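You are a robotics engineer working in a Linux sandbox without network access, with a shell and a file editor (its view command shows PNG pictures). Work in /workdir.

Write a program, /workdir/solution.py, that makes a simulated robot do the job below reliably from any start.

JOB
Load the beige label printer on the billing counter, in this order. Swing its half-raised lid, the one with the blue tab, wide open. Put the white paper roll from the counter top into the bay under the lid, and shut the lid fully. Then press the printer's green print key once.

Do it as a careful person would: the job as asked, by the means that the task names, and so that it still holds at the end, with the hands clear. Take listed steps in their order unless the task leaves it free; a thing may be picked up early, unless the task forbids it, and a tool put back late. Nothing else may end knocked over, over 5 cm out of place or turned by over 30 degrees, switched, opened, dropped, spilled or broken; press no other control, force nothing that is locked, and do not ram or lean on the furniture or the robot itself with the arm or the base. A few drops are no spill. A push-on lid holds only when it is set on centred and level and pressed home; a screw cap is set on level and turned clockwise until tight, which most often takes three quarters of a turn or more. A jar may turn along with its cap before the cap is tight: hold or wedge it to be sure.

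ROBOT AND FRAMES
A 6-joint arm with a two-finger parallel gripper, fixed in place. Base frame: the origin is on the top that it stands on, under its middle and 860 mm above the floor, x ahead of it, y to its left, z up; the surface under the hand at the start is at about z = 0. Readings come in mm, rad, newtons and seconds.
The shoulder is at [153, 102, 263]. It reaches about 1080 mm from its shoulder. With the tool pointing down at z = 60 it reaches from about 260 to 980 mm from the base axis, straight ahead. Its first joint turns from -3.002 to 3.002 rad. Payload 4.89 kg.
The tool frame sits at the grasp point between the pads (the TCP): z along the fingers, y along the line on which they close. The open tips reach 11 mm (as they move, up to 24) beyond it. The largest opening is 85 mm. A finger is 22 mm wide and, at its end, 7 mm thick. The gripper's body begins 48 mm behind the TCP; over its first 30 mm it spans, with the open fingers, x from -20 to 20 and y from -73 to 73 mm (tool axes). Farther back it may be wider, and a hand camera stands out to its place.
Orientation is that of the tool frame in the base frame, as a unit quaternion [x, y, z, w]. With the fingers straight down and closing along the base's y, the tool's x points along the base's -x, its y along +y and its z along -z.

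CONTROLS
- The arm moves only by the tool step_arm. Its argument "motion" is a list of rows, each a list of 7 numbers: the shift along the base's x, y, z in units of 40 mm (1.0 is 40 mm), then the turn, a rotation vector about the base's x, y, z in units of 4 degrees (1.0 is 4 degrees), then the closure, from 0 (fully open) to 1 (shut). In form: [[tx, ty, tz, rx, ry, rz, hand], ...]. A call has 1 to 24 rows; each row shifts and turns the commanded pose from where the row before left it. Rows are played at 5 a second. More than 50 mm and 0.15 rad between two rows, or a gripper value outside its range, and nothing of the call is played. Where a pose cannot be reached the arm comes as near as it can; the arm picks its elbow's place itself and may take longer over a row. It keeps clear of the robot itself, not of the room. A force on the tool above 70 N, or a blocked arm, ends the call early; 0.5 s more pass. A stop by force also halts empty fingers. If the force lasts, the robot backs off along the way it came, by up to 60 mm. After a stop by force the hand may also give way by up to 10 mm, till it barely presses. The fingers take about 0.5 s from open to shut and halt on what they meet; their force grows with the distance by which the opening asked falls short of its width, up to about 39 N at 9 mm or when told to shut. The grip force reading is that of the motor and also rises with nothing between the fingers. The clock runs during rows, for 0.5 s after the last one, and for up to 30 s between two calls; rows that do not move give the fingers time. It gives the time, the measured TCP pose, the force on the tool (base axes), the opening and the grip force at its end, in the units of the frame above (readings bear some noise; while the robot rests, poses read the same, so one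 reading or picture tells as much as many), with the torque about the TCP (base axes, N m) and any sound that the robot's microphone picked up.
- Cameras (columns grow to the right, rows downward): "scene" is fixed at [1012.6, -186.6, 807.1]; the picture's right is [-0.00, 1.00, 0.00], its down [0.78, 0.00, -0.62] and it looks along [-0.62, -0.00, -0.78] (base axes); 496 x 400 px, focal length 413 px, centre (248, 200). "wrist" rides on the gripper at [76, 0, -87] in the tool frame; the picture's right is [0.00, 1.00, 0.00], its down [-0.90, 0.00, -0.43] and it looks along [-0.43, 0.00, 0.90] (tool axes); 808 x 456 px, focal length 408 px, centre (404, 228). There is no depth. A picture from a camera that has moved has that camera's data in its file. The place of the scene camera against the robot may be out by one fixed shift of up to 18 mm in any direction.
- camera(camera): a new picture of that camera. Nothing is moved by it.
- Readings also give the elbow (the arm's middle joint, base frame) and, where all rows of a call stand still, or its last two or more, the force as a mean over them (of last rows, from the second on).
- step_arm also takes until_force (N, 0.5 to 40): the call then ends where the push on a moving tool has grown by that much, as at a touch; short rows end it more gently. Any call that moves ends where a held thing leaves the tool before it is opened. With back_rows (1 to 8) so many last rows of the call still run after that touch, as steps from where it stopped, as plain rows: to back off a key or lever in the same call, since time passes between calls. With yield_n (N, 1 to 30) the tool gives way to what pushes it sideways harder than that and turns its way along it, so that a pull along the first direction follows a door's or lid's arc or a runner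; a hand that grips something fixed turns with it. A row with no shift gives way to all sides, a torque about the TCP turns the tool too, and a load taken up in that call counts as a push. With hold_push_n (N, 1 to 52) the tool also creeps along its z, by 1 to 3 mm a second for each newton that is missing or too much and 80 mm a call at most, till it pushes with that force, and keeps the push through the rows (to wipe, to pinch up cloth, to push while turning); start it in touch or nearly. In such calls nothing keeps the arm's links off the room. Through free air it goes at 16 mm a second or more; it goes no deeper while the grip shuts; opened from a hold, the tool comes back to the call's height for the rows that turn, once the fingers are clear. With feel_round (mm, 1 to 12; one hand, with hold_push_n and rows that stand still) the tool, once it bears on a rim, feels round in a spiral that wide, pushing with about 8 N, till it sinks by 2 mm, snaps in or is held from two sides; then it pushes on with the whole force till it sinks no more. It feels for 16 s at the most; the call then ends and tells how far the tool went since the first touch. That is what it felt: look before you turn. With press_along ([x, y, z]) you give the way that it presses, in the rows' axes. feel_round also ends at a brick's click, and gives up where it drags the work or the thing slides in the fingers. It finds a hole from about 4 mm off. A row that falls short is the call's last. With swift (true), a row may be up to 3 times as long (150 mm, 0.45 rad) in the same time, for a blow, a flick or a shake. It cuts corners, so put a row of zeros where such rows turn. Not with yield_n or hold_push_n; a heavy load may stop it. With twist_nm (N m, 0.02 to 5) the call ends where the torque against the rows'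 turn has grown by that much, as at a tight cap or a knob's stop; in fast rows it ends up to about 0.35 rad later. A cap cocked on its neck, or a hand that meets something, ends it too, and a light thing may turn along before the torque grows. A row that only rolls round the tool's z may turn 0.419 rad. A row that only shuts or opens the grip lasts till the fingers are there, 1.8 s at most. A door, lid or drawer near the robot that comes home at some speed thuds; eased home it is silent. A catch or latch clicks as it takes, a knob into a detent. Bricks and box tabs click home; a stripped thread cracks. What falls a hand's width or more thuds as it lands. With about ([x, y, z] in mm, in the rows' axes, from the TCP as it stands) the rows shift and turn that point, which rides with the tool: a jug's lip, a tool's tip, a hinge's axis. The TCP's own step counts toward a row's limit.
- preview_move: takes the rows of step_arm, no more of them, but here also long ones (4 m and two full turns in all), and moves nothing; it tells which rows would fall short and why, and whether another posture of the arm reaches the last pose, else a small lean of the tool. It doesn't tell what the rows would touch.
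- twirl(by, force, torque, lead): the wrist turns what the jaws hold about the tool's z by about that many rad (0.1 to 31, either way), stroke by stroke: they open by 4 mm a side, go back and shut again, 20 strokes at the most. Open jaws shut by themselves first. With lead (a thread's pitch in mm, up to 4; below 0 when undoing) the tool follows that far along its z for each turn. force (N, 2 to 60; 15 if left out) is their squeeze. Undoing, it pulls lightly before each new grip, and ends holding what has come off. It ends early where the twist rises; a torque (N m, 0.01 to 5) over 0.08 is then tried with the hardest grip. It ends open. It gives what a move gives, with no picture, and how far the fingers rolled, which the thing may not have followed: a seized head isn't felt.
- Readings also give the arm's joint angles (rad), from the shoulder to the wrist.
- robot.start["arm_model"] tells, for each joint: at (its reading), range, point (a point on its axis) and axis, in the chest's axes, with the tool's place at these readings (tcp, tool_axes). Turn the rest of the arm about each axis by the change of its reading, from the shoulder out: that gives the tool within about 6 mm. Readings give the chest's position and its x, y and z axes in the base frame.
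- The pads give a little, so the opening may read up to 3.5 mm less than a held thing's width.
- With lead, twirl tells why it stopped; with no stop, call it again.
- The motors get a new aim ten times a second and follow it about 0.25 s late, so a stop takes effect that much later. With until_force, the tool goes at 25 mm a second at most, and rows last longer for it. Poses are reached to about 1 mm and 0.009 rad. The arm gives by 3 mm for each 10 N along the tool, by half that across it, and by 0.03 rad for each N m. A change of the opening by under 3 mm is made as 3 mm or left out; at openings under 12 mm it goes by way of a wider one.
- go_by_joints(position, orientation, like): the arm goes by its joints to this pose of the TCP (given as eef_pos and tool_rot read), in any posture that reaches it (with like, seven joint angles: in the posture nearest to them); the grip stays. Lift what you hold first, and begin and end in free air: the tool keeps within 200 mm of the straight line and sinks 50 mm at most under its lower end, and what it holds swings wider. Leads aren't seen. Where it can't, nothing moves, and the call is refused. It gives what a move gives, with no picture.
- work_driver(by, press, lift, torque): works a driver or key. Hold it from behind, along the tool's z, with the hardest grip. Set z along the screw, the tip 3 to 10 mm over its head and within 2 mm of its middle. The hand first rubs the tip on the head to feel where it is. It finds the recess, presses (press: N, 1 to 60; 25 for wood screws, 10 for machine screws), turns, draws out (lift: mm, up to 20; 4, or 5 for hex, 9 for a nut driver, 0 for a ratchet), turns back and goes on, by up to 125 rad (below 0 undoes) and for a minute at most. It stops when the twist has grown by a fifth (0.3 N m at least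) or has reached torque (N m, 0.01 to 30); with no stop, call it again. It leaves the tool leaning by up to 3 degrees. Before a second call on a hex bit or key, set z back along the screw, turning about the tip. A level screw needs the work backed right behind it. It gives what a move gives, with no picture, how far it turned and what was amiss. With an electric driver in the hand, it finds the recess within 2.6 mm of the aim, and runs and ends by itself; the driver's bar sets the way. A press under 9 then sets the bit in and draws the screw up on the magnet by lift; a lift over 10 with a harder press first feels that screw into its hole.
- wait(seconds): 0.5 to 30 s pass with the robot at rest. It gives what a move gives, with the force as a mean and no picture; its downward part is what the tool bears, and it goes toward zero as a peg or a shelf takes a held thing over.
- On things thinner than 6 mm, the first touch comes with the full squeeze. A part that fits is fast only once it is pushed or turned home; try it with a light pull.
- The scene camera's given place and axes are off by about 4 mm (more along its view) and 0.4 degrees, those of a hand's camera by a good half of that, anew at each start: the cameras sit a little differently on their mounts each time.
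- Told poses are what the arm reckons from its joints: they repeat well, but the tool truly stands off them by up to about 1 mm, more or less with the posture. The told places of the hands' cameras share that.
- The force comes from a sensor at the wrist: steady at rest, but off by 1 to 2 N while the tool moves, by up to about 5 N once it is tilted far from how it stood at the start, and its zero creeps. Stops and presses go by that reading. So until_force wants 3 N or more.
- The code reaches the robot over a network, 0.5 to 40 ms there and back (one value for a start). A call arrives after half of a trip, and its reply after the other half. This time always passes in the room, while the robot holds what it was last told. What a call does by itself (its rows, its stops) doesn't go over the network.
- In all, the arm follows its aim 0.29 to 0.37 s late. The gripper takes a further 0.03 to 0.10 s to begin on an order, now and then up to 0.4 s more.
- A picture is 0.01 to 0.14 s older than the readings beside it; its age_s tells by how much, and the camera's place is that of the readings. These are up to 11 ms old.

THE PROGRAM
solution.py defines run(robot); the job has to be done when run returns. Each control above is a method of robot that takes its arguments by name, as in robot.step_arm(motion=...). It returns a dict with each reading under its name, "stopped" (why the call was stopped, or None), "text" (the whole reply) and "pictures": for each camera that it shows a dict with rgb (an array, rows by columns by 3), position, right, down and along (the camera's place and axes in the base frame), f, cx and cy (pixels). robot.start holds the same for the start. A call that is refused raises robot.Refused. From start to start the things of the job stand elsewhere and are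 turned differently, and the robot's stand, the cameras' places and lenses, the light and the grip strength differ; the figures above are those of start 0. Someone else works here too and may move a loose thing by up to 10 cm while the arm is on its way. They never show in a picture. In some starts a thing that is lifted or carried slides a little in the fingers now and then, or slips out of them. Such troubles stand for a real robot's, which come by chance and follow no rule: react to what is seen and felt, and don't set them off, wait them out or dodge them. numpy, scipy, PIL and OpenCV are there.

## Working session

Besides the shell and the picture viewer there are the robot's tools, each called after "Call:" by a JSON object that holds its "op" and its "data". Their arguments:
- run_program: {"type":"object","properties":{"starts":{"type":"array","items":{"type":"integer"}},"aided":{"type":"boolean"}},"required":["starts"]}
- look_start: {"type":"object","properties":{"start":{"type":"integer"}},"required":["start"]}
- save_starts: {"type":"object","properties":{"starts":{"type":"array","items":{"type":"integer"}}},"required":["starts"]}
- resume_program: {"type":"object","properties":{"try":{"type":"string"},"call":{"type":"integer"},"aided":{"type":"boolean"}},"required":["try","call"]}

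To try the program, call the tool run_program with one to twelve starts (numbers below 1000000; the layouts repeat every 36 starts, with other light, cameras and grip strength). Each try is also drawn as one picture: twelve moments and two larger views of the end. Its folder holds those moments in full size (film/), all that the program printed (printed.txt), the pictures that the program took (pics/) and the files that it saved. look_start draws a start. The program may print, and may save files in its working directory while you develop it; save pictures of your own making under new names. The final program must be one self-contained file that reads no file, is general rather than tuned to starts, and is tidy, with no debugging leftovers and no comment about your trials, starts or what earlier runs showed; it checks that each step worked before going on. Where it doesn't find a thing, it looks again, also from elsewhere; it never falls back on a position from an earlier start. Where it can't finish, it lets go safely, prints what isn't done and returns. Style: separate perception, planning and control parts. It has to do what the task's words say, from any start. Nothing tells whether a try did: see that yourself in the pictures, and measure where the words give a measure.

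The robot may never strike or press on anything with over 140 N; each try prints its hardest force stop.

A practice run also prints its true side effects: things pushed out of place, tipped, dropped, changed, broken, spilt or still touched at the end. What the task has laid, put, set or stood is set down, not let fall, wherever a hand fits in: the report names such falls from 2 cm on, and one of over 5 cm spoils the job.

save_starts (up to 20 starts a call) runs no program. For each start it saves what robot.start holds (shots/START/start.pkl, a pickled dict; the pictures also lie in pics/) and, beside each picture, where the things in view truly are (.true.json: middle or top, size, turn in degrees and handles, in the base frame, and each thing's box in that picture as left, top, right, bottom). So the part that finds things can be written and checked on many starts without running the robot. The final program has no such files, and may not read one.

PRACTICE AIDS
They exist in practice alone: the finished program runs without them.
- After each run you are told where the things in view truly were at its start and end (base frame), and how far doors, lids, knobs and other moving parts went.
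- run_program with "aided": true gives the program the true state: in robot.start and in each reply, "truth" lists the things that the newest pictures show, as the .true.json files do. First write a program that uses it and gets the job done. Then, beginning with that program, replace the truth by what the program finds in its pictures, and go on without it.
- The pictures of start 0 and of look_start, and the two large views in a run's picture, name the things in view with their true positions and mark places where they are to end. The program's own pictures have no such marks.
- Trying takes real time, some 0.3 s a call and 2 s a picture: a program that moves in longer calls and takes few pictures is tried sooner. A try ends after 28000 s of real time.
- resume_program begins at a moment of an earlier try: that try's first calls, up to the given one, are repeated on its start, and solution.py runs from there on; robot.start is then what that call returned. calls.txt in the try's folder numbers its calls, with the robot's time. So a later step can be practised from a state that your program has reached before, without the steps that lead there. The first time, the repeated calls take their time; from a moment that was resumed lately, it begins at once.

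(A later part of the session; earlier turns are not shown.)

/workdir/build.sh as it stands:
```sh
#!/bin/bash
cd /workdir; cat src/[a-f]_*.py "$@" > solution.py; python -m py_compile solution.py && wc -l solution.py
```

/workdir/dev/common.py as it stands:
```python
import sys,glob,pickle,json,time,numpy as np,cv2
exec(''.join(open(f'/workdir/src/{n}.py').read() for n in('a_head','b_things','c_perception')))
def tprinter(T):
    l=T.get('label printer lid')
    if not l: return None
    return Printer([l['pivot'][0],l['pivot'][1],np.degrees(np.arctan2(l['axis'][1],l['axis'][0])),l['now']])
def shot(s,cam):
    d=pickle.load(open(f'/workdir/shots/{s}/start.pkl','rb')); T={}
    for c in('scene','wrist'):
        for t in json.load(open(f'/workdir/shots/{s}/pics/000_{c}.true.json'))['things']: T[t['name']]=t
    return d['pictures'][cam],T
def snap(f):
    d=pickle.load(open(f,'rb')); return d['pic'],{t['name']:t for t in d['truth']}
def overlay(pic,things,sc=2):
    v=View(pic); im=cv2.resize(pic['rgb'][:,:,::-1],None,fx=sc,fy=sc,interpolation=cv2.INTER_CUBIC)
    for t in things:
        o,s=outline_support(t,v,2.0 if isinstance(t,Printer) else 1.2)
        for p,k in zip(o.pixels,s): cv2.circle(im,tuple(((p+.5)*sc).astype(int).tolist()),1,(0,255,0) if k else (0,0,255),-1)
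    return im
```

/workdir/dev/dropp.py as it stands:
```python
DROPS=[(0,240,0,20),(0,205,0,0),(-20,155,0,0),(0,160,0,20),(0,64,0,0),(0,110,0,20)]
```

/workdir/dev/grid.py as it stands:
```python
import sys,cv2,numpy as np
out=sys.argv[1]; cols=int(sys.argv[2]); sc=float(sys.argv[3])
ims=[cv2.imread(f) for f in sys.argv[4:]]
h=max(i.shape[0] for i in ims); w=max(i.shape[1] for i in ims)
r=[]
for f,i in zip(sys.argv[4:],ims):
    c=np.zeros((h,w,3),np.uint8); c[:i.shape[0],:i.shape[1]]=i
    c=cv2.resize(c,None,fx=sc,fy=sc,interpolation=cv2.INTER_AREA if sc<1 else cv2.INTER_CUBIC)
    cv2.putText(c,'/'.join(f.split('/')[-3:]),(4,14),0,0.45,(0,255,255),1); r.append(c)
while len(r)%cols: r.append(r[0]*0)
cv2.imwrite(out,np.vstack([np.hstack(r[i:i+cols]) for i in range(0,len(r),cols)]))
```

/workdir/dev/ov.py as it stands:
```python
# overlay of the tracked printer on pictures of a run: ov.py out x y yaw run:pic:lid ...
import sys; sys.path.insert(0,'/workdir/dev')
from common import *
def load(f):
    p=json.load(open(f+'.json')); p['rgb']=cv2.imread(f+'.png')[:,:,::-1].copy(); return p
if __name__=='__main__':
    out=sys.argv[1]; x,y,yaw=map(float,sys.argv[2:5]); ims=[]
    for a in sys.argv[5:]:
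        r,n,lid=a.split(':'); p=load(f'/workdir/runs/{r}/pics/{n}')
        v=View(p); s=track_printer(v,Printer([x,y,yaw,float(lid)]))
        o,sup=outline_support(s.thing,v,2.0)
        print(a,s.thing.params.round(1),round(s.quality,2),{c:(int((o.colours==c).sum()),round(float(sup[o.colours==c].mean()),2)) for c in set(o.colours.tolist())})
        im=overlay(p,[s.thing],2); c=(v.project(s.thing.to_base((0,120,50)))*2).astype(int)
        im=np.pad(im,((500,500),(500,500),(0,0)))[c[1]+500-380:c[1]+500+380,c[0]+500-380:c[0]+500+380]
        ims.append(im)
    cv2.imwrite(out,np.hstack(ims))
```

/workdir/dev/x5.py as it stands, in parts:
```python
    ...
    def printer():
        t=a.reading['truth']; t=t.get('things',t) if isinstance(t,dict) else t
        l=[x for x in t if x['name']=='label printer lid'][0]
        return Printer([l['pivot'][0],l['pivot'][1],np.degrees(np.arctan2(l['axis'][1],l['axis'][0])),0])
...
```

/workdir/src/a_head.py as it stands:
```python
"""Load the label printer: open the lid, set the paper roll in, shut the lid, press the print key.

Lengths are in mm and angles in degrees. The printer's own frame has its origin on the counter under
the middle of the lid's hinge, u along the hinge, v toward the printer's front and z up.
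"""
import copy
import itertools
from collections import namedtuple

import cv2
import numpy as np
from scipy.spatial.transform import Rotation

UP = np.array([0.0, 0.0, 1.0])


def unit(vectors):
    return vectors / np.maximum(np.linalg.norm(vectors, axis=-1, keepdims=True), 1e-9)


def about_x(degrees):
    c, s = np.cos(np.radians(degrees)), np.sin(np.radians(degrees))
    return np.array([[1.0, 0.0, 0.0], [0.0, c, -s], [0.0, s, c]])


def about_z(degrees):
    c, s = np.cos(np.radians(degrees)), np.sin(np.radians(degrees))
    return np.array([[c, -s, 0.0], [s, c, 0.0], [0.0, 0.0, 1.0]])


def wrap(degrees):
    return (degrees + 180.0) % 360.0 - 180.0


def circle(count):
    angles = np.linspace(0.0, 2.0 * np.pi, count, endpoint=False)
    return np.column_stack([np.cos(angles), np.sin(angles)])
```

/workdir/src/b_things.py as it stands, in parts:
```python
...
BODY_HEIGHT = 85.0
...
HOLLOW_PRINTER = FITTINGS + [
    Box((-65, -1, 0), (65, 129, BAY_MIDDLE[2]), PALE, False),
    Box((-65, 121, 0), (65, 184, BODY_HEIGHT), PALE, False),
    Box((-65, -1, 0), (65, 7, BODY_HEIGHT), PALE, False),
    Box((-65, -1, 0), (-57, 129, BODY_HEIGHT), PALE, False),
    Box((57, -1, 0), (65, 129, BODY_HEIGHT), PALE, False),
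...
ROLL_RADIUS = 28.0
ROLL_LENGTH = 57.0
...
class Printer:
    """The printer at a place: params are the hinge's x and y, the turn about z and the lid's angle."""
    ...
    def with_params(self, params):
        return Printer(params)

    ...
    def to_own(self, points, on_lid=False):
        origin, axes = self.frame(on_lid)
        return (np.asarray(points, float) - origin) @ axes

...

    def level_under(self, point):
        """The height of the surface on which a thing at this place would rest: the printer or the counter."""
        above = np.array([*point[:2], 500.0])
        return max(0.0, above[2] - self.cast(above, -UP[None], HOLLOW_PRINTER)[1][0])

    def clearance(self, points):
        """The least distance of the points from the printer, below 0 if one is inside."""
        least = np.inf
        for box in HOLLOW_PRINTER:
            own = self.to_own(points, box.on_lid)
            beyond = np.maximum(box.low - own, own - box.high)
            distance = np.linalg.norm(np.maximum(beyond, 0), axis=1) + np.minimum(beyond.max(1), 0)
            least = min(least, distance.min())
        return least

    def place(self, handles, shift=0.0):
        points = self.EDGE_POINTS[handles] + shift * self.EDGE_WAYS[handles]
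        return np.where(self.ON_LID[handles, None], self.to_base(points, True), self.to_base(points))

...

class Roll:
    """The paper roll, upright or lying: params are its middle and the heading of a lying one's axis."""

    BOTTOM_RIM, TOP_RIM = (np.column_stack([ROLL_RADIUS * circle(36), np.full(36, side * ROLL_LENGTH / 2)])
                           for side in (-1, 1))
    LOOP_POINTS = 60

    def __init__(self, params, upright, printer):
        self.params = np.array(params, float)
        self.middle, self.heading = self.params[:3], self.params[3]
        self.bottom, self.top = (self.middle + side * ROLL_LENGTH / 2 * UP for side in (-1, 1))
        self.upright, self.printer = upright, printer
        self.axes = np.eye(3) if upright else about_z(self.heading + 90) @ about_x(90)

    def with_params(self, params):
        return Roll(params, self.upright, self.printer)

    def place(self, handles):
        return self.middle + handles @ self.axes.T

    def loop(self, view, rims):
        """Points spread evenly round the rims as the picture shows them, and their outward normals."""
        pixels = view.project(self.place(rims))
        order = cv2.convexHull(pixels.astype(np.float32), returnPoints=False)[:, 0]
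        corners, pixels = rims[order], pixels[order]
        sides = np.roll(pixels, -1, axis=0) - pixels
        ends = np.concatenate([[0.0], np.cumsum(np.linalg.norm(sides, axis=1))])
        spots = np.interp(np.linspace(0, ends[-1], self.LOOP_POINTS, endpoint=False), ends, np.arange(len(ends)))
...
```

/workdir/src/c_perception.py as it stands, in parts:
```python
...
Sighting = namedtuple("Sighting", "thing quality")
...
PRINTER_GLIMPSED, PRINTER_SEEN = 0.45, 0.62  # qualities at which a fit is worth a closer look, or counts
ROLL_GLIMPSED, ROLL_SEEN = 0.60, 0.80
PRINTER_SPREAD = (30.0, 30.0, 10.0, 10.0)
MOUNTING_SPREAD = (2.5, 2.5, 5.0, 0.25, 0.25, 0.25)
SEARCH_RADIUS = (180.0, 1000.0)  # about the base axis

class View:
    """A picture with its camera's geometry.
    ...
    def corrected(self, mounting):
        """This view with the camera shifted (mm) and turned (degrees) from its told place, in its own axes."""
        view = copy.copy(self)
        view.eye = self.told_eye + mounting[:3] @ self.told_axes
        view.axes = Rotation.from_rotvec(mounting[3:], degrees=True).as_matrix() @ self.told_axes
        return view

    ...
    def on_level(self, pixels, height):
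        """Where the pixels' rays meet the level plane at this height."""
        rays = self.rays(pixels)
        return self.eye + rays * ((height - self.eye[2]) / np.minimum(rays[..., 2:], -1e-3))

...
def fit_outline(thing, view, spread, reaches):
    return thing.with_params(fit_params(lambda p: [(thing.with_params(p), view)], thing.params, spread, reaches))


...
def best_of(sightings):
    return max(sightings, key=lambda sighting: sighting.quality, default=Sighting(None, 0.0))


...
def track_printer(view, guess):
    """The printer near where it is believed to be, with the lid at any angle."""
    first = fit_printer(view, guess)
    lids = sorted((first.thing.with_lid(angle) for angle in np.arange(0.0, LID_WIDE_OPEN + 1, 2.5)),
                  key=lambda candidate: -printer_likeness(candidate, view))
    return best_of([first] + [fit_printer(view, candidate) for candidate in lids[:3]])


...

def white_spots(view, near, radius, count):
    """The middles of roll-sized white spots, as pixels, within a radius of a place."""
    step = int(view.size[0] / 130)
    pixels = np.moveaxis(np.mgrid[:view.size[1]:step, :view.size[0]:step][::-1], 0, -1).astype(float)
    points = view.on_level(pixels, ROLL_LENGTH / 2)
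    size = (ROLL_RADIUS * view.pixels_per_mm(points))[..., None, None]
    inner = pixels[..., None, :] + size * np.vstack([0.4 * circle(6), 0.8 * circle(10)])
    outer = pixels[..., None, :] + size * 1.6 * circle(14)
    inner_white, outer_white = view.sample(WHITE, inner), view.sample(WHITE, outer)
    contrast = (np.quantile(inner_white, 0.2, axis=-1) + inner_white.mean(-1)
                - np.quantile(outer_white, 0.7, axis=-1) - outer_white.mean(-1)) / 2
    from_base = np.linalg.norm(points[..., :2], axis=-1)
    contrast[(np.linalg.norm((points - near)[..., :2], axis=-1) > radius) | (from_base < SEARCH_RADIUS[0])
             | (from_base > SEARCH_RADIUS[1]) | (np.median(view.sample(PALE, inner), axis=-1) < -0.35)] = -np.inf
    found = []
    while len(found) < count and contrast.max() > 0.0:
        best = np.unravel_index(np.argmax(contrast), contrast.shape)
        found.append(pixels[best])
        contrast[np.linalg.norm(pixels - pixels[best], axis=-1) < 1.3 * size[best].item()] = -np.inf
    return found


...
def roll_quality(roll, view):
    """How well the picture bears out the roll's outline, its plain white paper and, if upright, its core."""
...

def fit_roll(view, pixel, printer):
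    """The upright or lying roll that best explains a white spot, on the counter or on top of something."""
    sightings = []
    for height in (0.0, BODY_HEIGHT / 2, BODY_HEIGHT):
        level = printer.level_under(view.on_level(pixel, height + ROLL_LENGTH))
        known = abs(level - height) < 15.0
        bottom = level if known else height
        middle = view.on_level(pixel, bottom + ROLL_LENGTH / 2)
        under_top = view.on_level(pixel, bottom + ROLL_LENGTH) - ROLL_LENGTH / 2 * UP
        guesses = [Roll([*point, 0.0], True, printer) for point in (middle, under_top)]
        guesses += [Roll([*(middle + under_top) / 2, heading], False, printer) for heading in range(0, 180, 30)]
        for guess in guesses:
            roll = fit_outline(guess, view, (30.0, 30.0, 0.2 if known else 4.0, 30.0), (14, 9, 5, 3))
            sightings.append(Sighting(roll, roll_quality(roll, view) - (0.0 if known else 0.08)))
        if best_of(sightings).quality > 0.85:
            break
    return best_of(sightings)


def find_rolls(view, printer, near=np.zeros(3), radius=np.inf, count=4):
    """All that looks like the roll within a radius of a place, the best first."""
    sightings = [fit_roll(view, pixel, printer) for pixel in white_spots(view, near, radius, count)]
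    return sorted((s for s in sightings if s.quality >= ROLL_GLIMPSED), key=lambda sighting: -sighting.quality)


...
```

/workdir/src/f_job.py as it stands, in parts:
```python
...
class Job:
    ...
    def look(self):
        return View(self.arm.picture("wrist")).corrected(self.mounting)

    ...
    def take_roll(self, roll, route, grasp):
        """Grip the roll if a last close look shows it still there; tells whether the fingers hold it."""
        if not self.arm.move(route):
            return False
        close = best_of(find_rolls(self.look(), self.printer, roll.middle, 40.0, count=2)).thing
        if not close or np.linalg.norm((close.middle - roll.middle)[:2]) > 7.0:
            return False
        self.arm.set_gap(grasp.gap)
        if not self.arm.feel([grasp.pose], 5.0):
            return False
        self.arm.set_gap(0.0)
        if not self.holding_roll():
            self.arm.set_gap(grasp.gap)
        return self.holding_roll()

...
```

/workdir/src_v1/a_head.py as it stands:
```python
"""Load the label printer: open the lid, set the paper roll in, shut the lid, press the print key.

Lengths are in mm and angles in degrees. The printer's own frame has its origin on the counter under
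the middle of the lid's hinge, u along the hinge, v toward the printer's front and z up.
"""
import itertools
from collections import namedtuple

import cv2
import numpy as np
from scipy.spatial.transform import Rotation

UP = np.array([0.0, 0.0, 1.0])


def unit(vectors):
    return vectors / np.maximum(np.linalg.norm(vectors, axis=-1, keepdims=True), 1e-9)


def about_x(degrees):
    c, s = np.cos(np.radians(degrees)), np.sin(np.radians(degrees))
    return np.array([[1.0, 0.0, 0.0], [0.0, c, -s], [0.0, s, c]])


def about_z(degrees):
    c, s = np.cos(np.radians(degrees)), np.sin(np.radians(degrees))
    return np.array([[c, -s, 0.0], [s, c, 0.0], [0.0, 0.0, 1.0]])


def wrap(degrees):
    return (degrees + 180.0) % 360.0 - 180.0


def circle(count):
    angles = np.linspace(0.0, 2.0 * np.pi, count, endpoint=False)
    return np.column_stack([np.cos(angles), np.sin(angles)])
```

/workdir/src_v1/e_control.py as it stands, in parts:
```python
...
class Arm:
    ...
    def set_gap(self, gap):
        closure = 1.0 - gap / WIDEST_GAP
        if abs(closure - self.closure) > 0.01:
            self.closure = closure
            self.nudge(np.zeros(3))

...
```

```bash
cd /workdir && grep -v preview runs/019_start12/log.txt | cut -c1-220 | sed -n '/DROP 0 205/,/lid_lift/p' | grep -v nudge; ls runs/019_start12/pics/*wrist.png | tail -12 | tr '\n' ' '
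```

```text
DROP 0 205 0 0
125.1 load_roll<load 0 {'seconds': 1.0} [470.1, -157.9, 229.9] F [-0.5, 0.6, 0.5] gap 0.0 q7 1.686   
128.7 move<move<travel<look_from 14  [470.3, -158.3, 218.8] F [-0.3, 0.7, 0.5] gap 0.0 q7 0.894   
   picture 15 wrist
    find_rolls [((False, [470.6, -133.5, 40.5, 89.8]), 1.0)]
    grasps (8, [(360, 0.0, 85.0, 42.0), (180, 0.0, 85.0, 42.0), (360, 0.0, 70.0, 42.0)])
133.9 move<move<take_roll<load_roll 11  [470.3, -132.8, 98.7] F [-0.5, 0.7, 0.1] gap 85.2 q7 0.944   
   picture 16 wrist
    find_rolls [((False, [470.7, -133.2, 40.4, 89.7]), 1.0)]
136.9 feel<take_roll<load_roll<load 5 {'until_force': 5.0} [470.9, -133.7, 54.1] F [-0.3, 0.2, 0.1] gap 85.2 q7 0.944   
140.8 move<move<load_roll<load 6  [470.2, -133.0, 153.9] F [0.6, 0.3, 0.1] gap 55.5 q7 0.951   
144.0 move<move<load_roll<load 12  [469.3, -300.3, 153.3] F [-0.2, 0.5, -1.4] gap 55.5 q7 1.457   
149.2 feel<set_down<load_roll<load 11 {'until_force': 4.0} [469.6, -299.4, 50.3] F [-0.5, 0.6, 1.5] gap 55.5 q7 1.459 stopped in row 11: the force on the tool changed by as much   
154.9 move<move<travel<look_from 17  [469.7, -214.1, 330.0] F [0.3, 0.1, -0.3] gap 63.6 q7 0.801   
   picture 17 wrist
    track_printer (('', [469.3, -363.5, -0.2, 100.1]), 0.88)
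    bay_is_loaded True
158.5 move<move<travel<look_from 7  [469.5, -299.2, 226.3] F [-0.2, 0.9, 0.0] gap 85.2 q7 0.679   
   picture 18 wrist
    find_rolls [((False, [466.8, -297.2, 36.5, 45.2]), 0.77)]
    bay_is_loaded True
161.4 move<move<travel<look_from 7  [469.8, -212.9, 330.0] F [-0.1, -0.4, 0.0] gap 85.2 q7 0.796   
   picture 19 wrist
    track_printer (('', [469.2, -363.5, -0.2, 100.2]), 0.8)
    bay_is_loaded True
165.3 move<move<push_lid<shut_lid 9  [468.4, -418.0, 265.2] F [-0.5, 0.3, 0.4] gap 60.4 q7 0.55   
173.1 feel<push_lid<shut_lid 24 {'until_force': 8.0} [469.8, -304.0, 193.1] F [0.3, 0.3, 0.3] gap 60.4 q7 0.67   
177.1 feel<push_lid<shut_lid 12 {'until_force': 8.0} [469.5, -267.6, 122.5] F [0.0, -0.2, 0.3] gap 60.4 q7 0.719   
180.4 feel<push_lid<shut_lid 17 {'until_force': 6.0} [469.5, -266.7, 114.9] F [-0.8, 0.4, 1.8] gap 60.4 q7 0.719 stopped in row 14: the force on the tool changed by as much   
    lid_lift 0.14018443477714015
runs/019_start12/pics/081_wrist.png runs/019_start12/pics/086_wrist.png runs/019_start12/pics/098_wrist.png runs/019_start12/pics/104_wrist.png runs/019_start12/pics/108_wrist.png runs/019_start12/pics/120_wrist.png runs/019_start12/pics/121_wrist.png runs/019_start12/pics/125_wrist.png runs/019_start12/pics/128_wrist.png runs/019_start12/pics/129_wrist.png runs/019_start12/pics/141_wrist.png runs/019_start12/pics/153_wrist.png 
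```

```bash
cd /workdir && python dev/grid.py pics/g.png 2 0.8 runs/019_start12/pics/{108,120,125,128}_wrist.png
```

```text
(no output)
```

View /workdir/pics/g.png

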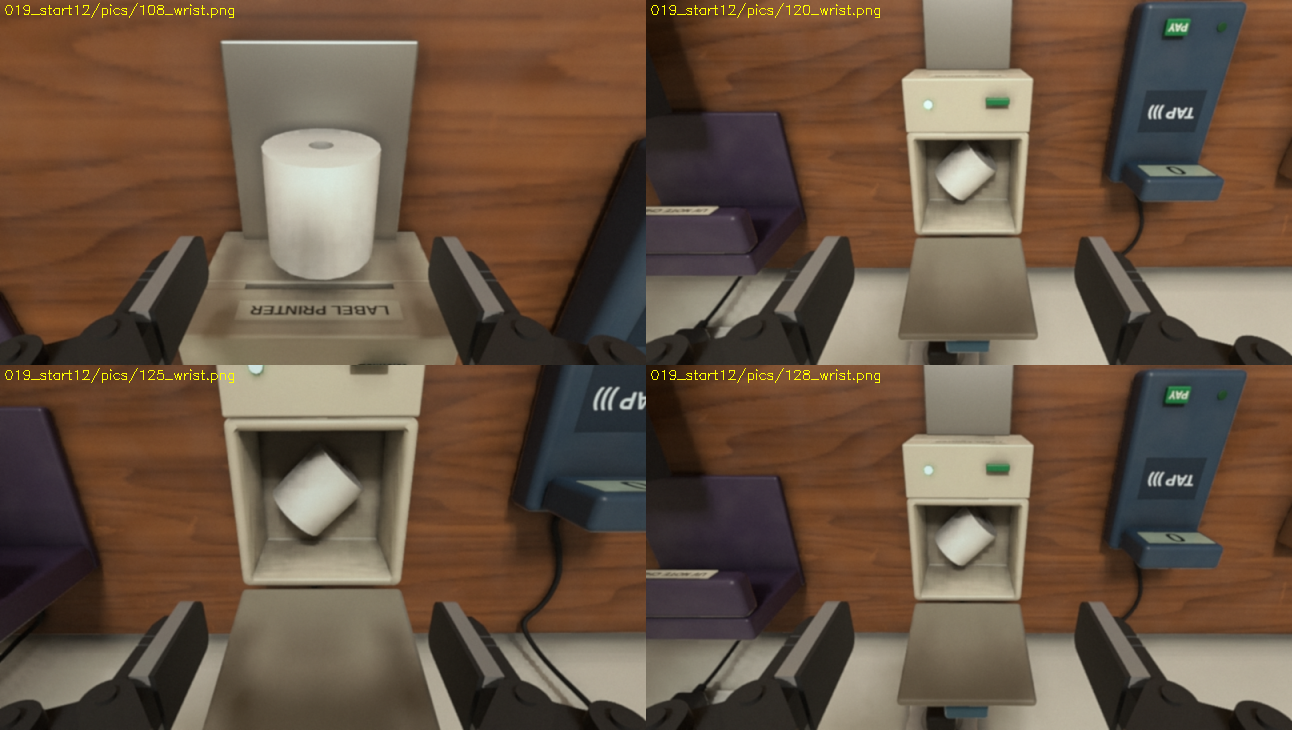

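```bash
cd /workdir && echo "DROPS=[(-20,155,0,0),(0,64,0,0),(0,160,0,20),(0,110,0,20)]" > dev/dropp.py; ./build.sh dev/log.py dev/dropp.py dev/drop.py
```

```text
1096 solution.py
```

Call:
{"op": "run_program", "data": {"starts": [12], "aided": true}}

```text
start 12: the program ran to its end; ended at 320 s after 247 calls; force stops 0; side effects: none; picture: runs/020_start12/film.png
truly, at the start (base frame, mm): label printer lid middle [470.0, -306.0, 126.0], turned to 30.0 degrees (shut 0.0, open 100.0); thermal paper roll middle [546.0, 33.0, 29.0], turned 179.0 degrees; label printer roll bay top [470.0, -300.0, 8.0], turned 180.0 degrees; label printer print key middle [500.0, -202.0, 85.0], slid to -0.0 (shut 0.0, open 3.0); label printer middle [470.0, -213.0, 43.0], turned 180.0 degrees; label printer plug middle [440.0, -488.0, 150.0], turned 180.0 degrees; card reader pay key middle [690.0, -135.0, 38.0], slid to -0.0 (shut 0.0, open 3.0)
truly, at the end (base frame, mm): label printer lid middle [470.0, -376.0, 158.0], turned to 100.0 degrees (shut 0.0, open 100.0); thermal paper roll middle [464.0, -202.0, 118.0], turned 147.0 degrees; label printer roll bay top [470.0, -300.0, 8.0], turned 180.0 degrees; label printer print key middle [500.0, -202.0, 85.0], slid to -0.0 (shut 0.0, open 3.0); label printer middle [470.0, -213.0, 43.0], turned 180.0 degrees; label printer plug middle [440.0, -488.0, 150.0], turned 180.0 degrees; card reader pay key middle [690.0, -135.0, 38.0], slid to -0.0 (shut 0.0, open 3.0); label printer cord middle [442.0, -444.0, 35.0]; card reader middle [710.0, -215.0, 48.0], turned 180.0 degrees; banknote middle [230.0, -30.0, 0.0], its own corners [[300.0, 2.0, 0.0], [160.0, 2.0, 0.0], [160.0, -62.0, 0.0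], [300.0, -62.0, 0.0]], 100% lying open; note checker middle [130.0, -310.0, 65.0], turned 180.0 degrees; card reader cord middle [714.0, -428.0, 30.0]
truly, parts that move: label printer lid turns from 0 (shut) to 100 (open) degrees: 30 at the start, 30 to 100 on the way, 100 at the end; label printer print key slides from 0 (shut) to 3 (open) mm: -0 at the start, -0 to -0 on the way, -0 at the end; card reader pay key slides from 0 (shut) to 3 (open) mm: -0 at the start, -0 to -0 on the way, -0 at the end; lost drawer slides from 0 (shut) to 336 (open) mm: 0 at the start, 0 to 0 on the way, 0 at the end
DROP (-20, 155, 0, 0) -> [([-20.0, 155.0, 114.0], 0, 177.0)] t 78.0
The roll slipped out of the fingers; looking for it again.
   loaded [([2.0, 67.0, 37.0], 0, 147.0)] t 148.1 printer [ 469. -364.   -0.  100.]
DROP (0, 64, 0, 0) -> [([1.0, 65.0, 37.0], 0, 144.0)] t 171.0
The roll slipped out of the fingers; looking for it again.
   loaded [([0.0, 64.0, 37.0], 0, 144.0)] t 204.3 printer [ 469. -364.   -0.  100.]
DROP (0, 160, 0, 20) -> [([-6.0, 162.0, 118.0], 10, 147.0)] t 227.4
The roll slipped out of the fingers; looking for it again.
Stopped, as the paper roll could not be set into the bay. Not done: put the roll into the bay, shut the lid, press the print key.
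```

```bash
cd /workdir && grep -v preview runs/020_start12/log.txt | cut -c1-200 | sed -n '/DROP -20/,/bay_is_loaded/p' | grep -v nudge;  grep -v preview runs/020_start12/log.txt | cut -c1-200 | sed -n '/DROP 0 160/,$p' | grep -v nudge | head -24
```

```text
DROP -20 155 0 0
79.6 load_roll<load 0 {'seconds': 1.0} [449.3, -208.3, 230.3] F [-0.1, 0.7, 0.0] gap 0.0 q7 1.564   
83.2 move<move<travel<look_from 14  [449.1, -208.0, 218.3] F [0.1, -0.1, 1.0] gap 0.0 q7 0.777   
   picture 12 wrist
    find_rolls [((True, [449.6, -208.6, 113.5, 0.0]), 1.09)]
87.7 move<move<travel<look_from 7  [449.9, -208.8, 303.7] F [-1.0, 0.1, -0.7] gap 85.2 q7 0.777   
   picture 13 wrist
    find_rolls [((True, [449.8, -210.2, 108.6, 0.0]), 0.97)]
    grasps (192, [(-15, 0.0, 85.0, 51.0), (15, 0.0, 85.0, 51.0), (0, 0.0, 85.0, 51.0)])
91.0 move<move<take_roll<load_roll 8  [450.5, -210.0, 175.4] F [-0.9, 0.6, 0.0] gap 85.2 q7 1.03   
   picture 14 wrist
    find_rolls []
93.8 move<move<travel<look_from 8  [449.9, -210.7, 299.0] F [-0.2, 0.7, -0.2] gap 85.2 q7 0.773   
   picture 15 wrist
    find_rolls [((True, [449.7, -210.1, 109.0, 0.0]), 0.97)]
    grasps (192, [(-15, 0.0, 85.0, 51.0), (15, 0.0, 85.0, 51.0), (0, 0.0, 85.0, 51.0)])
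97.1 move<move<take_roll<load_roll 8  [449.2, -209.7, 176.8] F [0.1, 0.2, 0.2] gap 85.2 q7 1.03   
   picture 16 wrist
    find_rolls []
99.9 move<move<travel<look_from 8  [449.8, -210.6, 299.0] F [0.1, 0.1, 0.2] gap 85.2 q7 0.778   
   picture 17 wrist
    find_rolls [((True, [449.7, -209.8, 109.1, 0.0]), 0.99)]
    grasps (192, [(-15, 0.0, 85.0, 51.0), (15, 0.0, 85.0, 51.0), (0, 0.0, 85.0, 51.0)])
103.1 move<move<take_roll<load_roll 8  [450.0, -209.6, 176.3] F [0.0, 1.0, 0.1] gap 85.2 q7 1.035   
   picture 18 wrist
    find_rolls []
106.0 move<move<travel<look_from 8  [449.4, -209.8, 299.8] F [0.9, -0.2, 0.0] gap 85.2 q7 0.773   
   picture 19 wrist
    find_rolls [((True, [449.7, -210.2, 108.7, 0.0]), 0.97)]
    grasps (192, [(-15, 0.0, 85.0, 51.0), (15, 0.0, 85.0, 51.0), (0, 0.0, 85.0, 51.0)])
109.3 move<move<take_roll<load_roll 8  [449.9, -210.2, 176.2] F [-0.3, -0.1, 0.4] gap 85.2 q7 1.031   
   picture 20 wrist
    find_rolls []
112.1 move<move<travel<look_from 8  [449.6, -210.0, 298.1] F [0.5, 0.6, -1.2] gap 85.2 q7 0.77   
   picture 21 wrist
    find_rolls [((True, [449.9, -209.9, 109.1, 0.0]), 0.99)]
    grasps (192, [(-15, 0.0, 85.0, 51.0), (15, 0.0, 85.0, 51.0), (0, 0.0, 85.0, 51.0)])
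115.5 move<move<take_roll<load_roll 8  [449.7, -209.6, 176.6] F [-0.1, 0.6, 0.7] gap 85.2 q7 1.035   
   picture 22 wrist
    find_rolls []
118.3 move<move<travel<look_from 8  [450.0, -210.0, 299.8] F [-0.5, 0.4, -0.2] gap 85.2 q7 0.775   
   picture 23 wrist
    find_rolls [((True, [449.7, -210.2, 108.8, 0.0]), 0.97)]
    grasps (192, [(-15, 0.0, 85.0, 51.0), (15, 0.0, 85.0, 51.0), (0, 0.0, 85.0, 51.0)])
121.6 move<move<take_roll<load_roll 8  [449.9, -210.5, 175.8] F [0.1, 0.3, 0.8] gap 85.2 q7 1.037   
   picture 24 wrist
    find_rolls []
124.4 move<move<travel<look_from 8  [449.8, -210.4, 299.2] F [-0.1, 0.3, 0.1] gap 85.2 q7 0.773   
   picture 25 wrist
    find_rolls [((True, [449.6, -210.1, 109.1, 0.0]), 0.98)]
    grasps (192, [(-15, 0.0, 85.0, 51.0), (15, 0.0, 85.0, 51.0), (0, 0.0, 85.0, 51.0)])
127.6 move<move<take_roll<load_roll 8  [448.9, -209.6, 176.6] F [-0.3, 0.6, 0.3] gap 85.2 q7 1.031   
   picture 26 wrist
    find_rolls [((True, [449.6, -208.8, 112.9, 0.0]), 0.98)]
130.5 feel<take_roll<load_roll<load 5 {'until_force': 5.0} [449.5, -210.4, 131.0] F [-0.4, 0.6, 0.2] gap 85.2 q7 1.035   
133.6 move<move<load_roll<load 3  [450.1, -209.8, 162.8] F [-0.4, -0.5, -0.6] gap 55.2 q7 1.038   
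136.3 move<move<load_roll<load 10  [469.5, -300.1, 163.0] F [-0.1, 0.4, -0.7] gap 55.2 q7 1.454   
141.7 feel<set_down<load_roll<load 12 {'until_force': 4.0} [469.2, -298.9, 54.2] F [0.4, 0.4, 0.8] gap 55.2 q7 1.463 stopped in row 12: the force on the tool changed by as much   
147.0 move<move<travel<look_from 17  [469.8, -213.1, 330.3] F [-0.3, -0.5, -0.2] gap 63.2 q7 0.803   
   picture 27 wrist
    track_printer (('', [469.1, -363.6, -0.2, 100.2]), 0.83)
    bay_is_loaded True
DROP 0 160 0 20
229.0 load_roll<load 0 {'seconds': 1.0} [469.9, -163.5, 229.4] F [-0.5, 0.6, 0.0] gap 0.0 q7 0.099   
232.5 move<move<travel<look_from 14  [470.0, -163.4, 218.9] F [0.3, 0.4, 0.1] gap 0.0 q7 0.885   
   picture 35 wrist
    find_rolls []
   picture 36 scene
    find_rolls [((False, [-496.8, -774.5, 28.5, 53.6]), 0.6)]
   picture 37 wrist
    find_rolls []
242.2 move<move<travel<look_from 19  [450.2, -0.1, 400.1] F [0.1, 0.0, 0.0] gap 85.2 q7 -0.351   
   picture 38 wrist
    find_rolls [((False, [872.1, 39.1, 28.5, 81.0]), 0.7), ((True, [460.6, -204.9, 113.5, 0.0]), 0.67), ((False, [875.1, 56.9, 28.5, 79.8]), 0.61)]
248.1 move<move<travel<look_from 19  [872.1, 39.4, 218.0] F [0.1, 0.8, -0.2] gap 85.2 q7 1.456   
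   picture 39 wrist
    find_rolls []
252.9 move<move<travel<look_from 16  [460.2, -205.3, 304.8] F [0.1, 0.5, 0.0] gap 85.2 q7 0.799   
   picture 40 wrist
    find_rolls [((True, [459.4, -204.1, 113.5, 0.0]), 0.88)]
    grasps (192, [(-15, 0.0, 85.0, 51.0), (15, 0.0, 85.0, 51.0), (-45, 0.0, 85.0, 51.0)])
256.2 move<move<take_roll<load_roll 8  [459.5, -204.3, 179.9] F [0.1, 0.9, 0.2] gap 85.2 q7 1.054   
   picture 41 wrist
    find_rolls []
259.1 move<move<travel<look_from 8  [459.4, -204.2, 304.4] F [-0.2, 0.8, -0.2] gap 85.2 q7 0.81   
   picture 42 wrist
```

```bash
cd /workdir && cat > dev/pn.py <<'EOF'
# print file names of the n-th pictures of a run (numbers as in log.txt; dev truth pictures are counted as well with -t)
import sys,glob,os,re
d='/workdir/runs/'+sys.argv[1]
files=sorted(f for f in glob.glob(d+'/pics/*.png') if not os.path.basename(f).startswith('000'))
order=[]
for l in open(d+'/log.txt'):
    m=re.match(r'\s+picture (\d+)',l)
    if m: order.append(int(m[1]))
    elif l.startswith('DROP') or l.startswith('TRUTH'): order.append(None)
    elif 'bay_is_loaded True' in l and '-t' in sys.argv: order.append(None)
print(' '.join(files[order.index(int(n))] for n in sys.argv[2:] if n!='-t'))
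EOF
python dev/grid.py pics/g.png 2 0.8 $(python dev/pn.py 020_start12 14 35 40 41 -t)
```

```text
(no output)
```

View /workdir/pics/g.png

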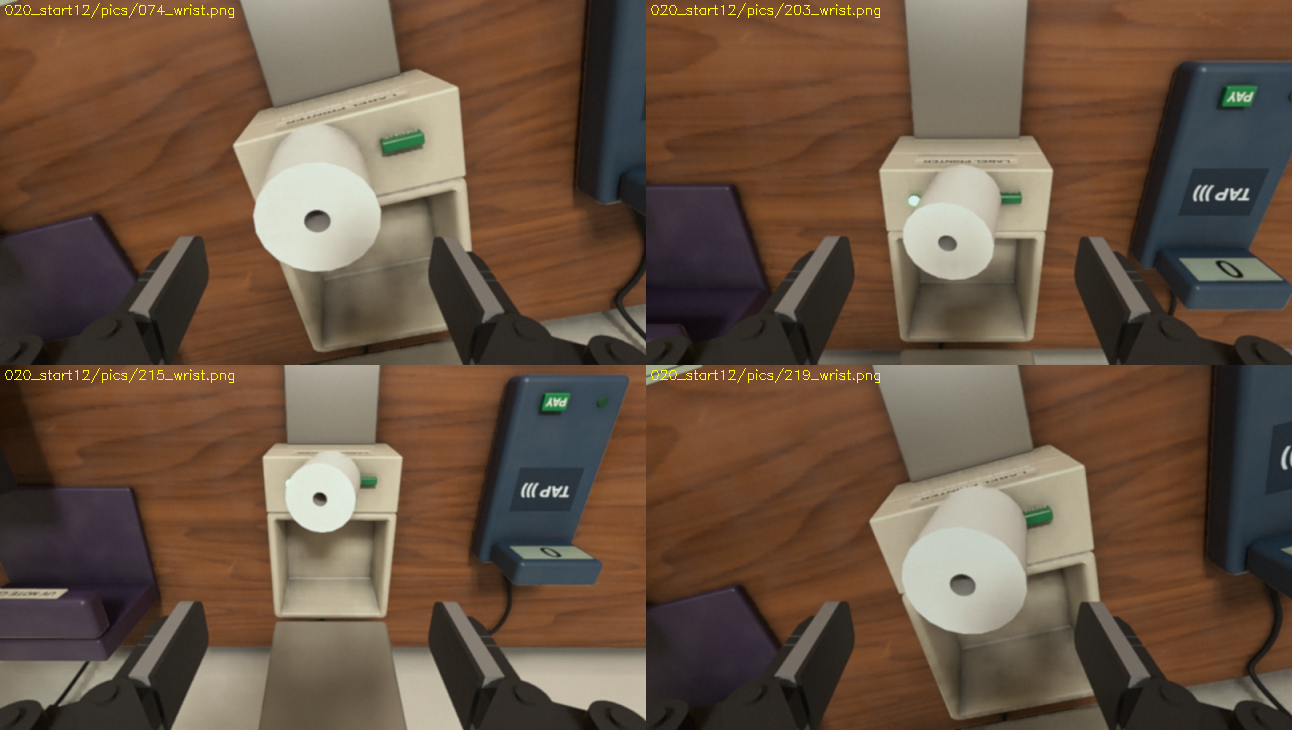

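```bash
cd /workdir && python - <<'EOF'
p='src/b_things.py'; s=open(p).read()
old=s[s.index('    def level_under'):s.index('    def clearance')]
new='''    def level_under(self, points):
        """The height of the surface on which a thing at each place would rest: the printer's or the counter's."""
        own = self.to_own(points)[..., :2]
        return np.max([box.high[2] * np.all((own >= box.low[:2]) & (own <= box.high[:2]), axis=-1)
                       for box in HOLLOW_PRINTER if not box.on_lid], axis=0)

'''
s=s.replace(old,new); open(p,'w').write(s)

p='src/c_perception.py'; s=open(p).read()
s=s.replace("def white_spots(view, near, radius, count):","def white_spots(view, printer, near, radius, count):")
s=s.replace('''    points = view.on_level(pixels, ROLL_LENGTH / 2)
''','''    low, high = (view.on_level(pixels, level + ROLL_LENGTH / 2) for level in (0.0, BODY_HEIGHT))
    points = np.where(printer.level_under(high)[..., None] >= BODY_HEIGHT, high, low)
''')
s=s.replace("white_spots(view, near, radius, count)]","white_spots(view, printer, near, radius, count)]")
old=s[s.index('def fit_roll'):s.index('def find_rolls')]
new='''def track_roll(view, guess):
    """The roll near where it is believed to be. Its height is left free unless it rests on a known surface."""
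    level = guess.printer.level_under(guess.middle)
    resting = abs(guess.bottom[2] - level) < 15.0
    if resting:
        guess = guess.with_params([*guess.middle[:2], level + ROLL_LENGTH / 2, guess.heading])
    roll = fit_outline(guess, view, (30.0, 30.0, 0.2 if resting else 4.0, 30.0), (14, 9, 5, 3))
    return Sighting(roll, roll_quality(roll, view) - (0.0 if resting else 0.08))


def fit_roll(view, pixel, printer):
    """The upright or lying roll that best explains a white spot, on the counter or on top of something."""
    sightings = []
    for height in (0.0, BODY_HEIGHT, BODY_HEIGHT / 2):
        middle = view.on_level(pixel, height + ROLL_LENGTH / 2)
        under_top = view.on_level(pixel, height + ROLL_LENGTH) - ROLL_LENGTH / 2 * UP
        guesses = [Roll([*point, 0.0], True, printer) for point in (middle, under_top)]
        guesses += [Roll([*(middle + under_top) / 2, heading], False, printer) for heading in range(0, 180, 30)]
        sightings += [track_roll(view, guess) for guess in guesses]
        if best_of(sightings).quality > 0.85:
            break
    return best_of(sightings)


'''
s=s.replace(old,new); open(p,'w').write(s)

p='src/f_job.py'; s=open(p).read()
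old=s[s.index('        close = best_of('):s.index('        self.arm.set_gap(grasp.gap)\n        if not self.arm.feel')]
new='''        close, quality = track_roll(self.look(), roll)
        if quality < ROLL_GLIMPSED or np.linalg.norm((close.middle - roll.middle)[:2]) > 7.0:
            return False
'''
s=s.replace(old,new); open(p,'w').write(s)
EOF
cat > dev/t8.py <<'EOF'
import sys,subprocess; sys.path.insert(0,'/workdir/dev')
from common import *
from ov import load
P=Printer([469.2,-363.5,-0.2,100]); m=np.array([1.9,-1.9,-2.3,-0.17,-0.04,0])
fs=subprocess.check_output('python dev/pn.py 020_start12 12 13 14 35 37 38 40 41 -t',shell=True,text=True).split()
sg=lambda s:(s.thing.upright,s.thing.params.round(1).tolist(),round(float(s.quality),2))
last=None
for f in fs:
    v=View(load(f[:-4])).corrected(m); R=find_rolls(v,P,np.array([460,-200,28.]),180.)
    print(f[-14:],[sg(s) for s in R], 'track',last and sg(track_roll(v,last)))
    if R: last=R[0].thing
EOF
python dev/t8.py; ls dev; sed -n 1,40p dev/t4.py
```

```text
/066_wrist.png [(True, [449.8, -208.3, 113.5, 0.0], 1.09)] track None
/069_wrist.png [(True, [450.1, -208.4, 113.5, 0.0], 1.05)] track (True, [450.1, -208.4, 113.5, 0.0], 1.05)
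/074_wrist.png [(True, [450.0, -208.2, 113.4, 0.0], 1.07)] track (True, [450.0, -208.2, 113.4, 0.0], 1.07)
/203_wrist.png [(True, [460.0, -204.4, 113.5, 0.0], 0.71)] track (True, [460.0, -204.4, 113.5, 0.0], 0.71)
/205_wrist.png [(True, [460.0, -204.4, 113.5, 0.0], 0.71)] track (True, [459.9, -204.5, 113.5, 0.0], 0.71)
/208_wrist.png [(True, [460.5, -204.4, 113.5, 0.0], 0.67)] track (True, [460.4, -204.4, 113.5, 0.0], 0.67)
/215_wrist.png [(True, [459.6, -203.8, 113.5, 0.0], 0.9)] track (True, [459.7, -203.8, 113.5, 0.0], 0.88)
/219_wrist.png [(True, [458.8, -204.2, 113.5, 0.0], 0.71)] track (True, [458.8, -204.3, 113.5, 0.0], 0.69)
common.py
drop.py
dropp.py
e1.py
e2.py
e3.py
e4.py
e5.py
e6.py
ehead.py
fitbox.py
g.png
geo.py
grid.py
lib.py
log.py
lst.py
m_s0.png
m_s1.png
m_s2.png
m_w0.png
m_w1.png
m_w2.png
mont.py
ov.py
pk.py
pn.py
short.py
sum.sh
t1.py
t2.py
t3.py
t4.py
t5.py
t6.py
t7.py
t8.py
x1.py
x2.py
x3.py
x4.py
x5.py
x5p.py
xk.py
exec(open('/workdir/dev/common.py').read())
import os,re
for d in sorted(glob.glob('/workdir/runs/00[68]_start*')):
    P=tprinter(snap(d+'/open.pkl')[1])
    for f in sorted(glob.glob(d+'/*.pkl')):
        n=os.path.basename(f)[:-4]
        if not re.match(r'roll\d|near\d|loaded|up|lhigh|lie|lend',n): continue
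        pic,T=snap(f); r=T.get('thermal paper roll')
        if not r: continue
        c=np.array(r['centre'],float); t=time.time()
        R=find_rolls(View(pic),P,c,150)
        print(d[-7:],n,c[2],r['tilt'],[('U' if x.thing.upright else 'L',(x.thing.middle-c).round().astype(int).tolist(),int(x.quality*100)) for x in R],round(time.time()-t,1))
```

```bash
cd /workdir && python - <<'EOF'
p='src/b_things.py'; s=open(p).read()
old=s[s.index('class Roll:'):s.index('    def place(self, handles):\n        return self.middle')]
new='''class Roll:
    """The paper roll, upright or lying: params are its middle, a lying one's heading and its lean about x and y."""

    BOTTOM_RIM, TOP_RIM = (np.column_stack([ROLL_RADIUS * circle(36), np.full(36, side * ROLL_LENGTH / 2)])
                           for side in (-1, 1))
    LOOP_POINTS = 60

    def __init__(self, params, upright, printer):
        self.params = np.pad(np.array(params, float), (0, 6 - len(params)))
        self.middle, self.heading = self.params[:3], self.params[3]
        self.upright, self.printer = upright, printer
        lean = about_x(self.params[4]) @ about_y(self.params[5])
        self.axes = lean if upright else lean @ about_z(self.heading) @ about_y(90)
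        self.top = self.middle + ROLL_LENGTH / 2 * lean[:, 2]
        self.bottom = self.top - ROLL_LENGTH * UP  # as if it did not lean

    def with_params(self, params):
        return Roll(params, self.upright, self.printer)

'''
new=new.replace("about_z(self.heading) @ about_y(90)","about_z(self.heading + 90) @ about_x(90)")
s=s.replace(old,new); open(p,'w').write(s)
p='src/a_head.py'; s=open(p).read()
s=s.replace('''def about_z(''','''def about_y(degrees):
    c, s = np.cos(np.radians(degrees)), np.sin(np.radians(degrees))
    return np.array([[c, 0.0, s], [0.0, 1.0, 0.0], [-s, 0.0, c]])


def about_z(''',1); open(p,'w').write(s)

p='src/c_perception.py'; s=open(p).read()
old=s[s.index('def track_roll'):s.index('def find_rolls')]
new='''def settle_roll(view, guess, resting):
    """The roll near a guess, either resting flat on the surface below it or at any height and lean."""
    if resting:
        guess = guess.with_params([*guess.middle[:2], guess.printer.level_under(guess.middle) + ROLL_LENGTH / 2,
                                   guess.heading])
    roll = fit_outline(guess, view, RESTING_SPREAD if resting else LEANING_SPREAD, (14, 9, 5, 3))
    return Sighting(roll, roll_quality(roll, view) - (0.0 if resting else 0.08))


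def track_roll(view, guess):
    """The roll near where it is believed to be."""
    low = abs(guess.bottom[2] - guess.printer.level_under(guess.middle)) < 15.0
    first = settle_roll(view, guess, resting=low)
    if low and ROLL_GLIMPSED - 0.15 < first.quality < ROLL_PLAIN:
        return best_of([first, settle_roll(view, first.thing, resting=False)])
    return first


def fit_roll(view, pixel, printer):
    """The upright or lying roll that best explains a white spot, on the counter or on top of something."""
    sightings = []
    for height in (0.0, BODY_HEIGHT, BODY_HEIGHT / 2):
        middle = view.on_level(pixel, height + ROLL_LENGTH / 2)
        under_top = view.on_level(pixel, height + ROLL_LENGTH) - ROLL_LENGTH / 2 * UP
        guesses = [Roll(point, True, printer) for point in (middle, under_top)]
        guesses += [Roll([*(middle + under_top) / 2, heading], False, printer) for heading in range(0, 180, 30)]
        sightings += [track_roll(view, guess) for guess in guesses]
        if best_of(sightings).quality > ROLL_PLAIN:
            break
    return best_of(sightings)


'''
s=s.replace(old,new)
s=s.replace("ROLL_GLIMPSED, ROLL_SEEN = 0.60, 0.80\n","ROLL_GLIMPSED, ROLL_SEEN, ROLL_PLAIN = 0.60, 0.80, 0.92\n")
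s=s.replace("SEARCH_RADIUS =","RESTING_SPREAD = (30.0, 30.0, 0.2, 30.0, 0.1, 0.1)\nLEANING_SPREAD = (30.0, 30.0, 4.0, 30.0, 8.0, 8.0)\nSEARCH_RADIUS =",1)
open(p,'w').write(s)
EOF
time python dev/t8.py; cat dev/t2.py; time python dev/t2.py
```

```text
/066_wrist.png [(True, [449.8, -208.2, 113.5, 0.0, -0.0, 0.0], 1.09)] track None
/069_wrist.png [(True, [450.1, -208.4, 113.5, 0.0, -0.0, 0.0], 1.05)] track (True, [450.1, -208.4, 113.5, 0.0, -0.0, 0.0], 1.05)
/074_wrist.png [(True, [450.0, -208.2, 113.4, 0.0, 0.0, 0.0], 1.07)] track (True, [450.0, -208.2, 113.4, 0.0, 0.0, 0.0], 1.07)
/203_wrist.png [(True, [463.8, -202.1, 117.1, 0.0, 0.1, -9.5], 0.97)] track (True, [463.8, -202.2, 117.1, 0.0, 0.1, -9.4], 0.97)
/205_wrist.png [(True, [463.8, -202.1, 117.2, 0.0, 0.1, -9.4], 0.97)] track (True, [463.8, -202.1, 117.2, 0.0, 0.1, -9.4], 0.97)
/208_wrist.png [(True, [463.6, -202.3, 117.2, 0.0, -0.3, -10.5], 0.93)] track (True, [463.6, -202.3, 117.1, 0.0, -0.3, -10.5], 0.93)
/215_wrist.png [(True, [463.5, -202.0, 118.0, 0.0, 0.6, -9.1], 0.97)] track (True, [463.6, -202.1, 117.9, 0.0, 0.4, -9.2], 0.96)
/219_wrist.png [(True, [463.7, -202.3, 116.9, 0.0, 0.1, -9.3], 0.95)] track (True, [463.7, -202.3, 117.0, 0.0, 0.1, -9.4], 0.95)
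exec(open('/workdir/dev/common.py').read())
import os
rng=np.random.default_rng(0)
for d in sorted(glob.glob('/workdir/runs/006_start*')):
    out=[]
    for n in ('look0','open','over','loaded','shut','end'):
        f=f'{d}/{n}.pkl'
        if not os.path.exists(f): continue
        pic,T=snap(f); P=tprinter(T)
        if P is None: continue
        for wrong in (0,1):
            g=Printer(P.params+[*rng.uniform(-14,14,2),rng.uniform(-1.5,1.5),0])
            if wrong: g=g.with_lid(rng.uniform(0,100))
            t=time.time(); s=track_printer(View(pic),g); e=s.thing.params-P.params
            out.append(f'{n[:3]} {e[0]:.0f},{e[1]:.0f},{e[3]:.0f} q{s.quality*100:.0f}')
    print(d[-7:],' | '.join(out))
_start1 loo 2,3,1 q95 | loo 2,3,1 q95 | ope 1,3,-0 q79 | ope 1,3,-0 q79 | ove 0,2,-10 q71 | ove 0,2,-11 q70 | loa 2,3,-0 q79 | loa 2,3,-0 q79 | shu 2,3,2 q88 | shu 2,3,2 q88 | end 2,3,1 q100 | end 2,3,1 q100
start10 loo 2,-1,-0 q100 | loo 2,-1,-0 q100 | ope 1,-0,-2 q84 | ope 1,-0,-2 q84 | ove 2,0,-13 q69 | ove 2,0,-11 q69 | loa 2,-1,-2 q91 | loa 2,-1,-2 q91 | shu 2,-1,0 q90 | shu 2,-1,0 q90 | end 2,-0,-0 q100 | end 2,-0,-0 q100
start15 loo -0,-1,-0 q93 | loo -0,-1,-0 q93 | ope -0,-1,-2 q89 | ope -0,-1,-2 q89 | ove 0,-2,-24 q84 | ove 0,-2,-24 q83 | loa -0,-1,-2 q91 | loa -0,-1,-2 q91 | shu -0,-1,-2 q81 | shu -0,-1,-2 q81 | end 0,-1,-6 q93 | end 0,-1,-7 q93
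_start2 loo -1,0,1 q92 | loo -1,0,1 q92 | ope -1,1,3 q88 | ope -0,3,-94 q57 | ove -2,3,3 q63 | ove -1,3,-10 q62 | loa -1,-0,3 q90 | loa -1,-0,3 q90 | shu -1,2,2 q91 | shu -1,2,2 q91 | end -1,2,2 q100 | end -1,2,2 q100
start21 loo 1,0,0 q90 | loo 1,0,0 q90 | ope 1,-0,0 q82 | ope 1,-0,0 q82 | ove 1,0,-2 q73 | ove 1,0,-4 q73 | loa 1,-0,0 q82 | loa 1,-0,0 q82 | shu 1,0,1 q89 | shu 1,0,1 q89 | end 1,0,1 q100 | end 1,0,1 q100
start24 loo -3,1,1 q100 | loo -3,1,1 q100 | ope -3,1,2 q85 | ope -3,1,2 q85 | ove -3,-1,-16 q66 | ove -3,-1,-16 q66 | loa -4,1,2 q86 | loa -4,1,2 q86 | shu -4,2,2 q94 | shu -4,2,2 q94 | end -4,2,1 q100 | end -4,2,1 q100
_start4 loo -1,1,-0 q100 | loo -1,1,-0 q100 | ope -1,1,-2 q85 | ope -1,1,-2 q85 | ove -0,-2,-14 q67 | ove -0,-2,-20 q67 | loa -1,0,-2 q91 | loa -1,0,-2 q91 | shu -1,1,0 q100 | shu -1,1,0 q100 | end -1,1,-0 q99 | end -1,1,-0 q99
_start7 loo -0,-0,-0 q94 | loo -0,-0,-0 q94 | ope -1,1,-1 q91 | ope -1,1,-1 q91 | ove 1,-2,-67 q50 | ove 0,-2,-22 q71 | loa -0,0,-1 q91 | loa -0,0,-1 q91 | shu -0,1,1 q100 | shu -0,1,1 q100 | end 0,0,-0 q90 | end 0,0,-0 q90
real	0m7.185s
user	0m7.183s
sys	0m0.067s

real	0m15.796s
user	0m15.288s
sys	0m0.457s
```

```bash
cd /workdir && cat > dev/t9.py <<'EOF'
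import sys,os; sys.path.insert(0,'/workdir/dev')
from common import *
from ov import load
from multiprocessing import Pool
def one(a):
    kind,s,f=a
    pic,T=shot(s,'scene'); P=tprinter(T); r=T.get('thermal paper roll')
    if kind=='scene':
        P=track_printer(View(pic),P).thing
        R=find_rolls(View(pic),P,count=8); c=np.array(r['centre']) if r else np.zeros(3)
        return kind,s,[(('U' if x.thing.upright else 'L'),bool(np.linalg.norm(x.thing.middle-c)<30),x.thing.middle.round().astype(int).tolist(),int(100*x.quality)) for x in R]
    R=find_rolls(View(load(f)),P,count=6)
    return kind,f[14:],[(('U' if x.thing.upright else 'L'),x.thing.params.round().astype(int).tolist(),int(100*x.quality)) for x in R if x.quality>0.72 and not (x.thing.upright and x.quality>0.95)]
if __name__=='__main__':
    jobs=[('scene',s,None) for s in range(26)] if 's' in sys.argv[1] else []
    if 'w' in sys.argv[1]:
        for d in sorted(glob.glob('/workdir/runs/018_start*'))+['/workdir/runs/020_start12']:
            fs=sorted(glob.glob(d+'/pics/*wrist.png')); fs=fs[:1]+fs[1:3]+fs[5:6] if '018' in d else [f for f in fs if 205<int(f[-13:-10])<216]
            jobs+=[('wrist',int(d.split('start')[1]),f[:-4]) for f in fs]
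    t=time.time()
    for k,s,R in Pool(2).map(one,jobs):
        if k=='scene':
            if not (R and R[0][1]) or (len(R)>1 and R[1][3]>80): print(s,R[:3])
        elif R: print(s,R)
    print(len(jobs),time.time()-t)
EOF
python dev/t9.py sw
```

```text
0 [('U', True, [746, -106, 29], 107), ('L', False, [285, -92, 29], 92), ('L', False, [-165, -251, 29], 80)]
1 [('U', True, [753, 29, 29], 106), ('L', False, [261, -106, 29], 90), ('L', False, [365, -273, 29], 71)]
5 [('U', True, [414, 83, 29], 106), ('L', False, [299, 5, 29], 83), ('U', False, [257, 3, 29], 60)]
24 [('U', True, [349, 41, 29], 104), ('L', False, [292, -85, 29], 81)]
018_start12/pics/000_wrist [('L', [879, 42, 28, 80, 0, 0], 78)]
018_start16/pics/000_wrist [('U', [383, 19, 29, 0, 0, 0], 93)]
018_start23/pics/009_wrist [('U', [391, 44, 28, 0, 0, 0], 94)]
018_start4/pics/004_wrist [('U', [406, 56, 28, 0, 0, 0], 94)]
020_start12/pics/215_wrist [('U', [458, -207, 113, 0, 0, 0], 92)]
77 52.154452085494995
```

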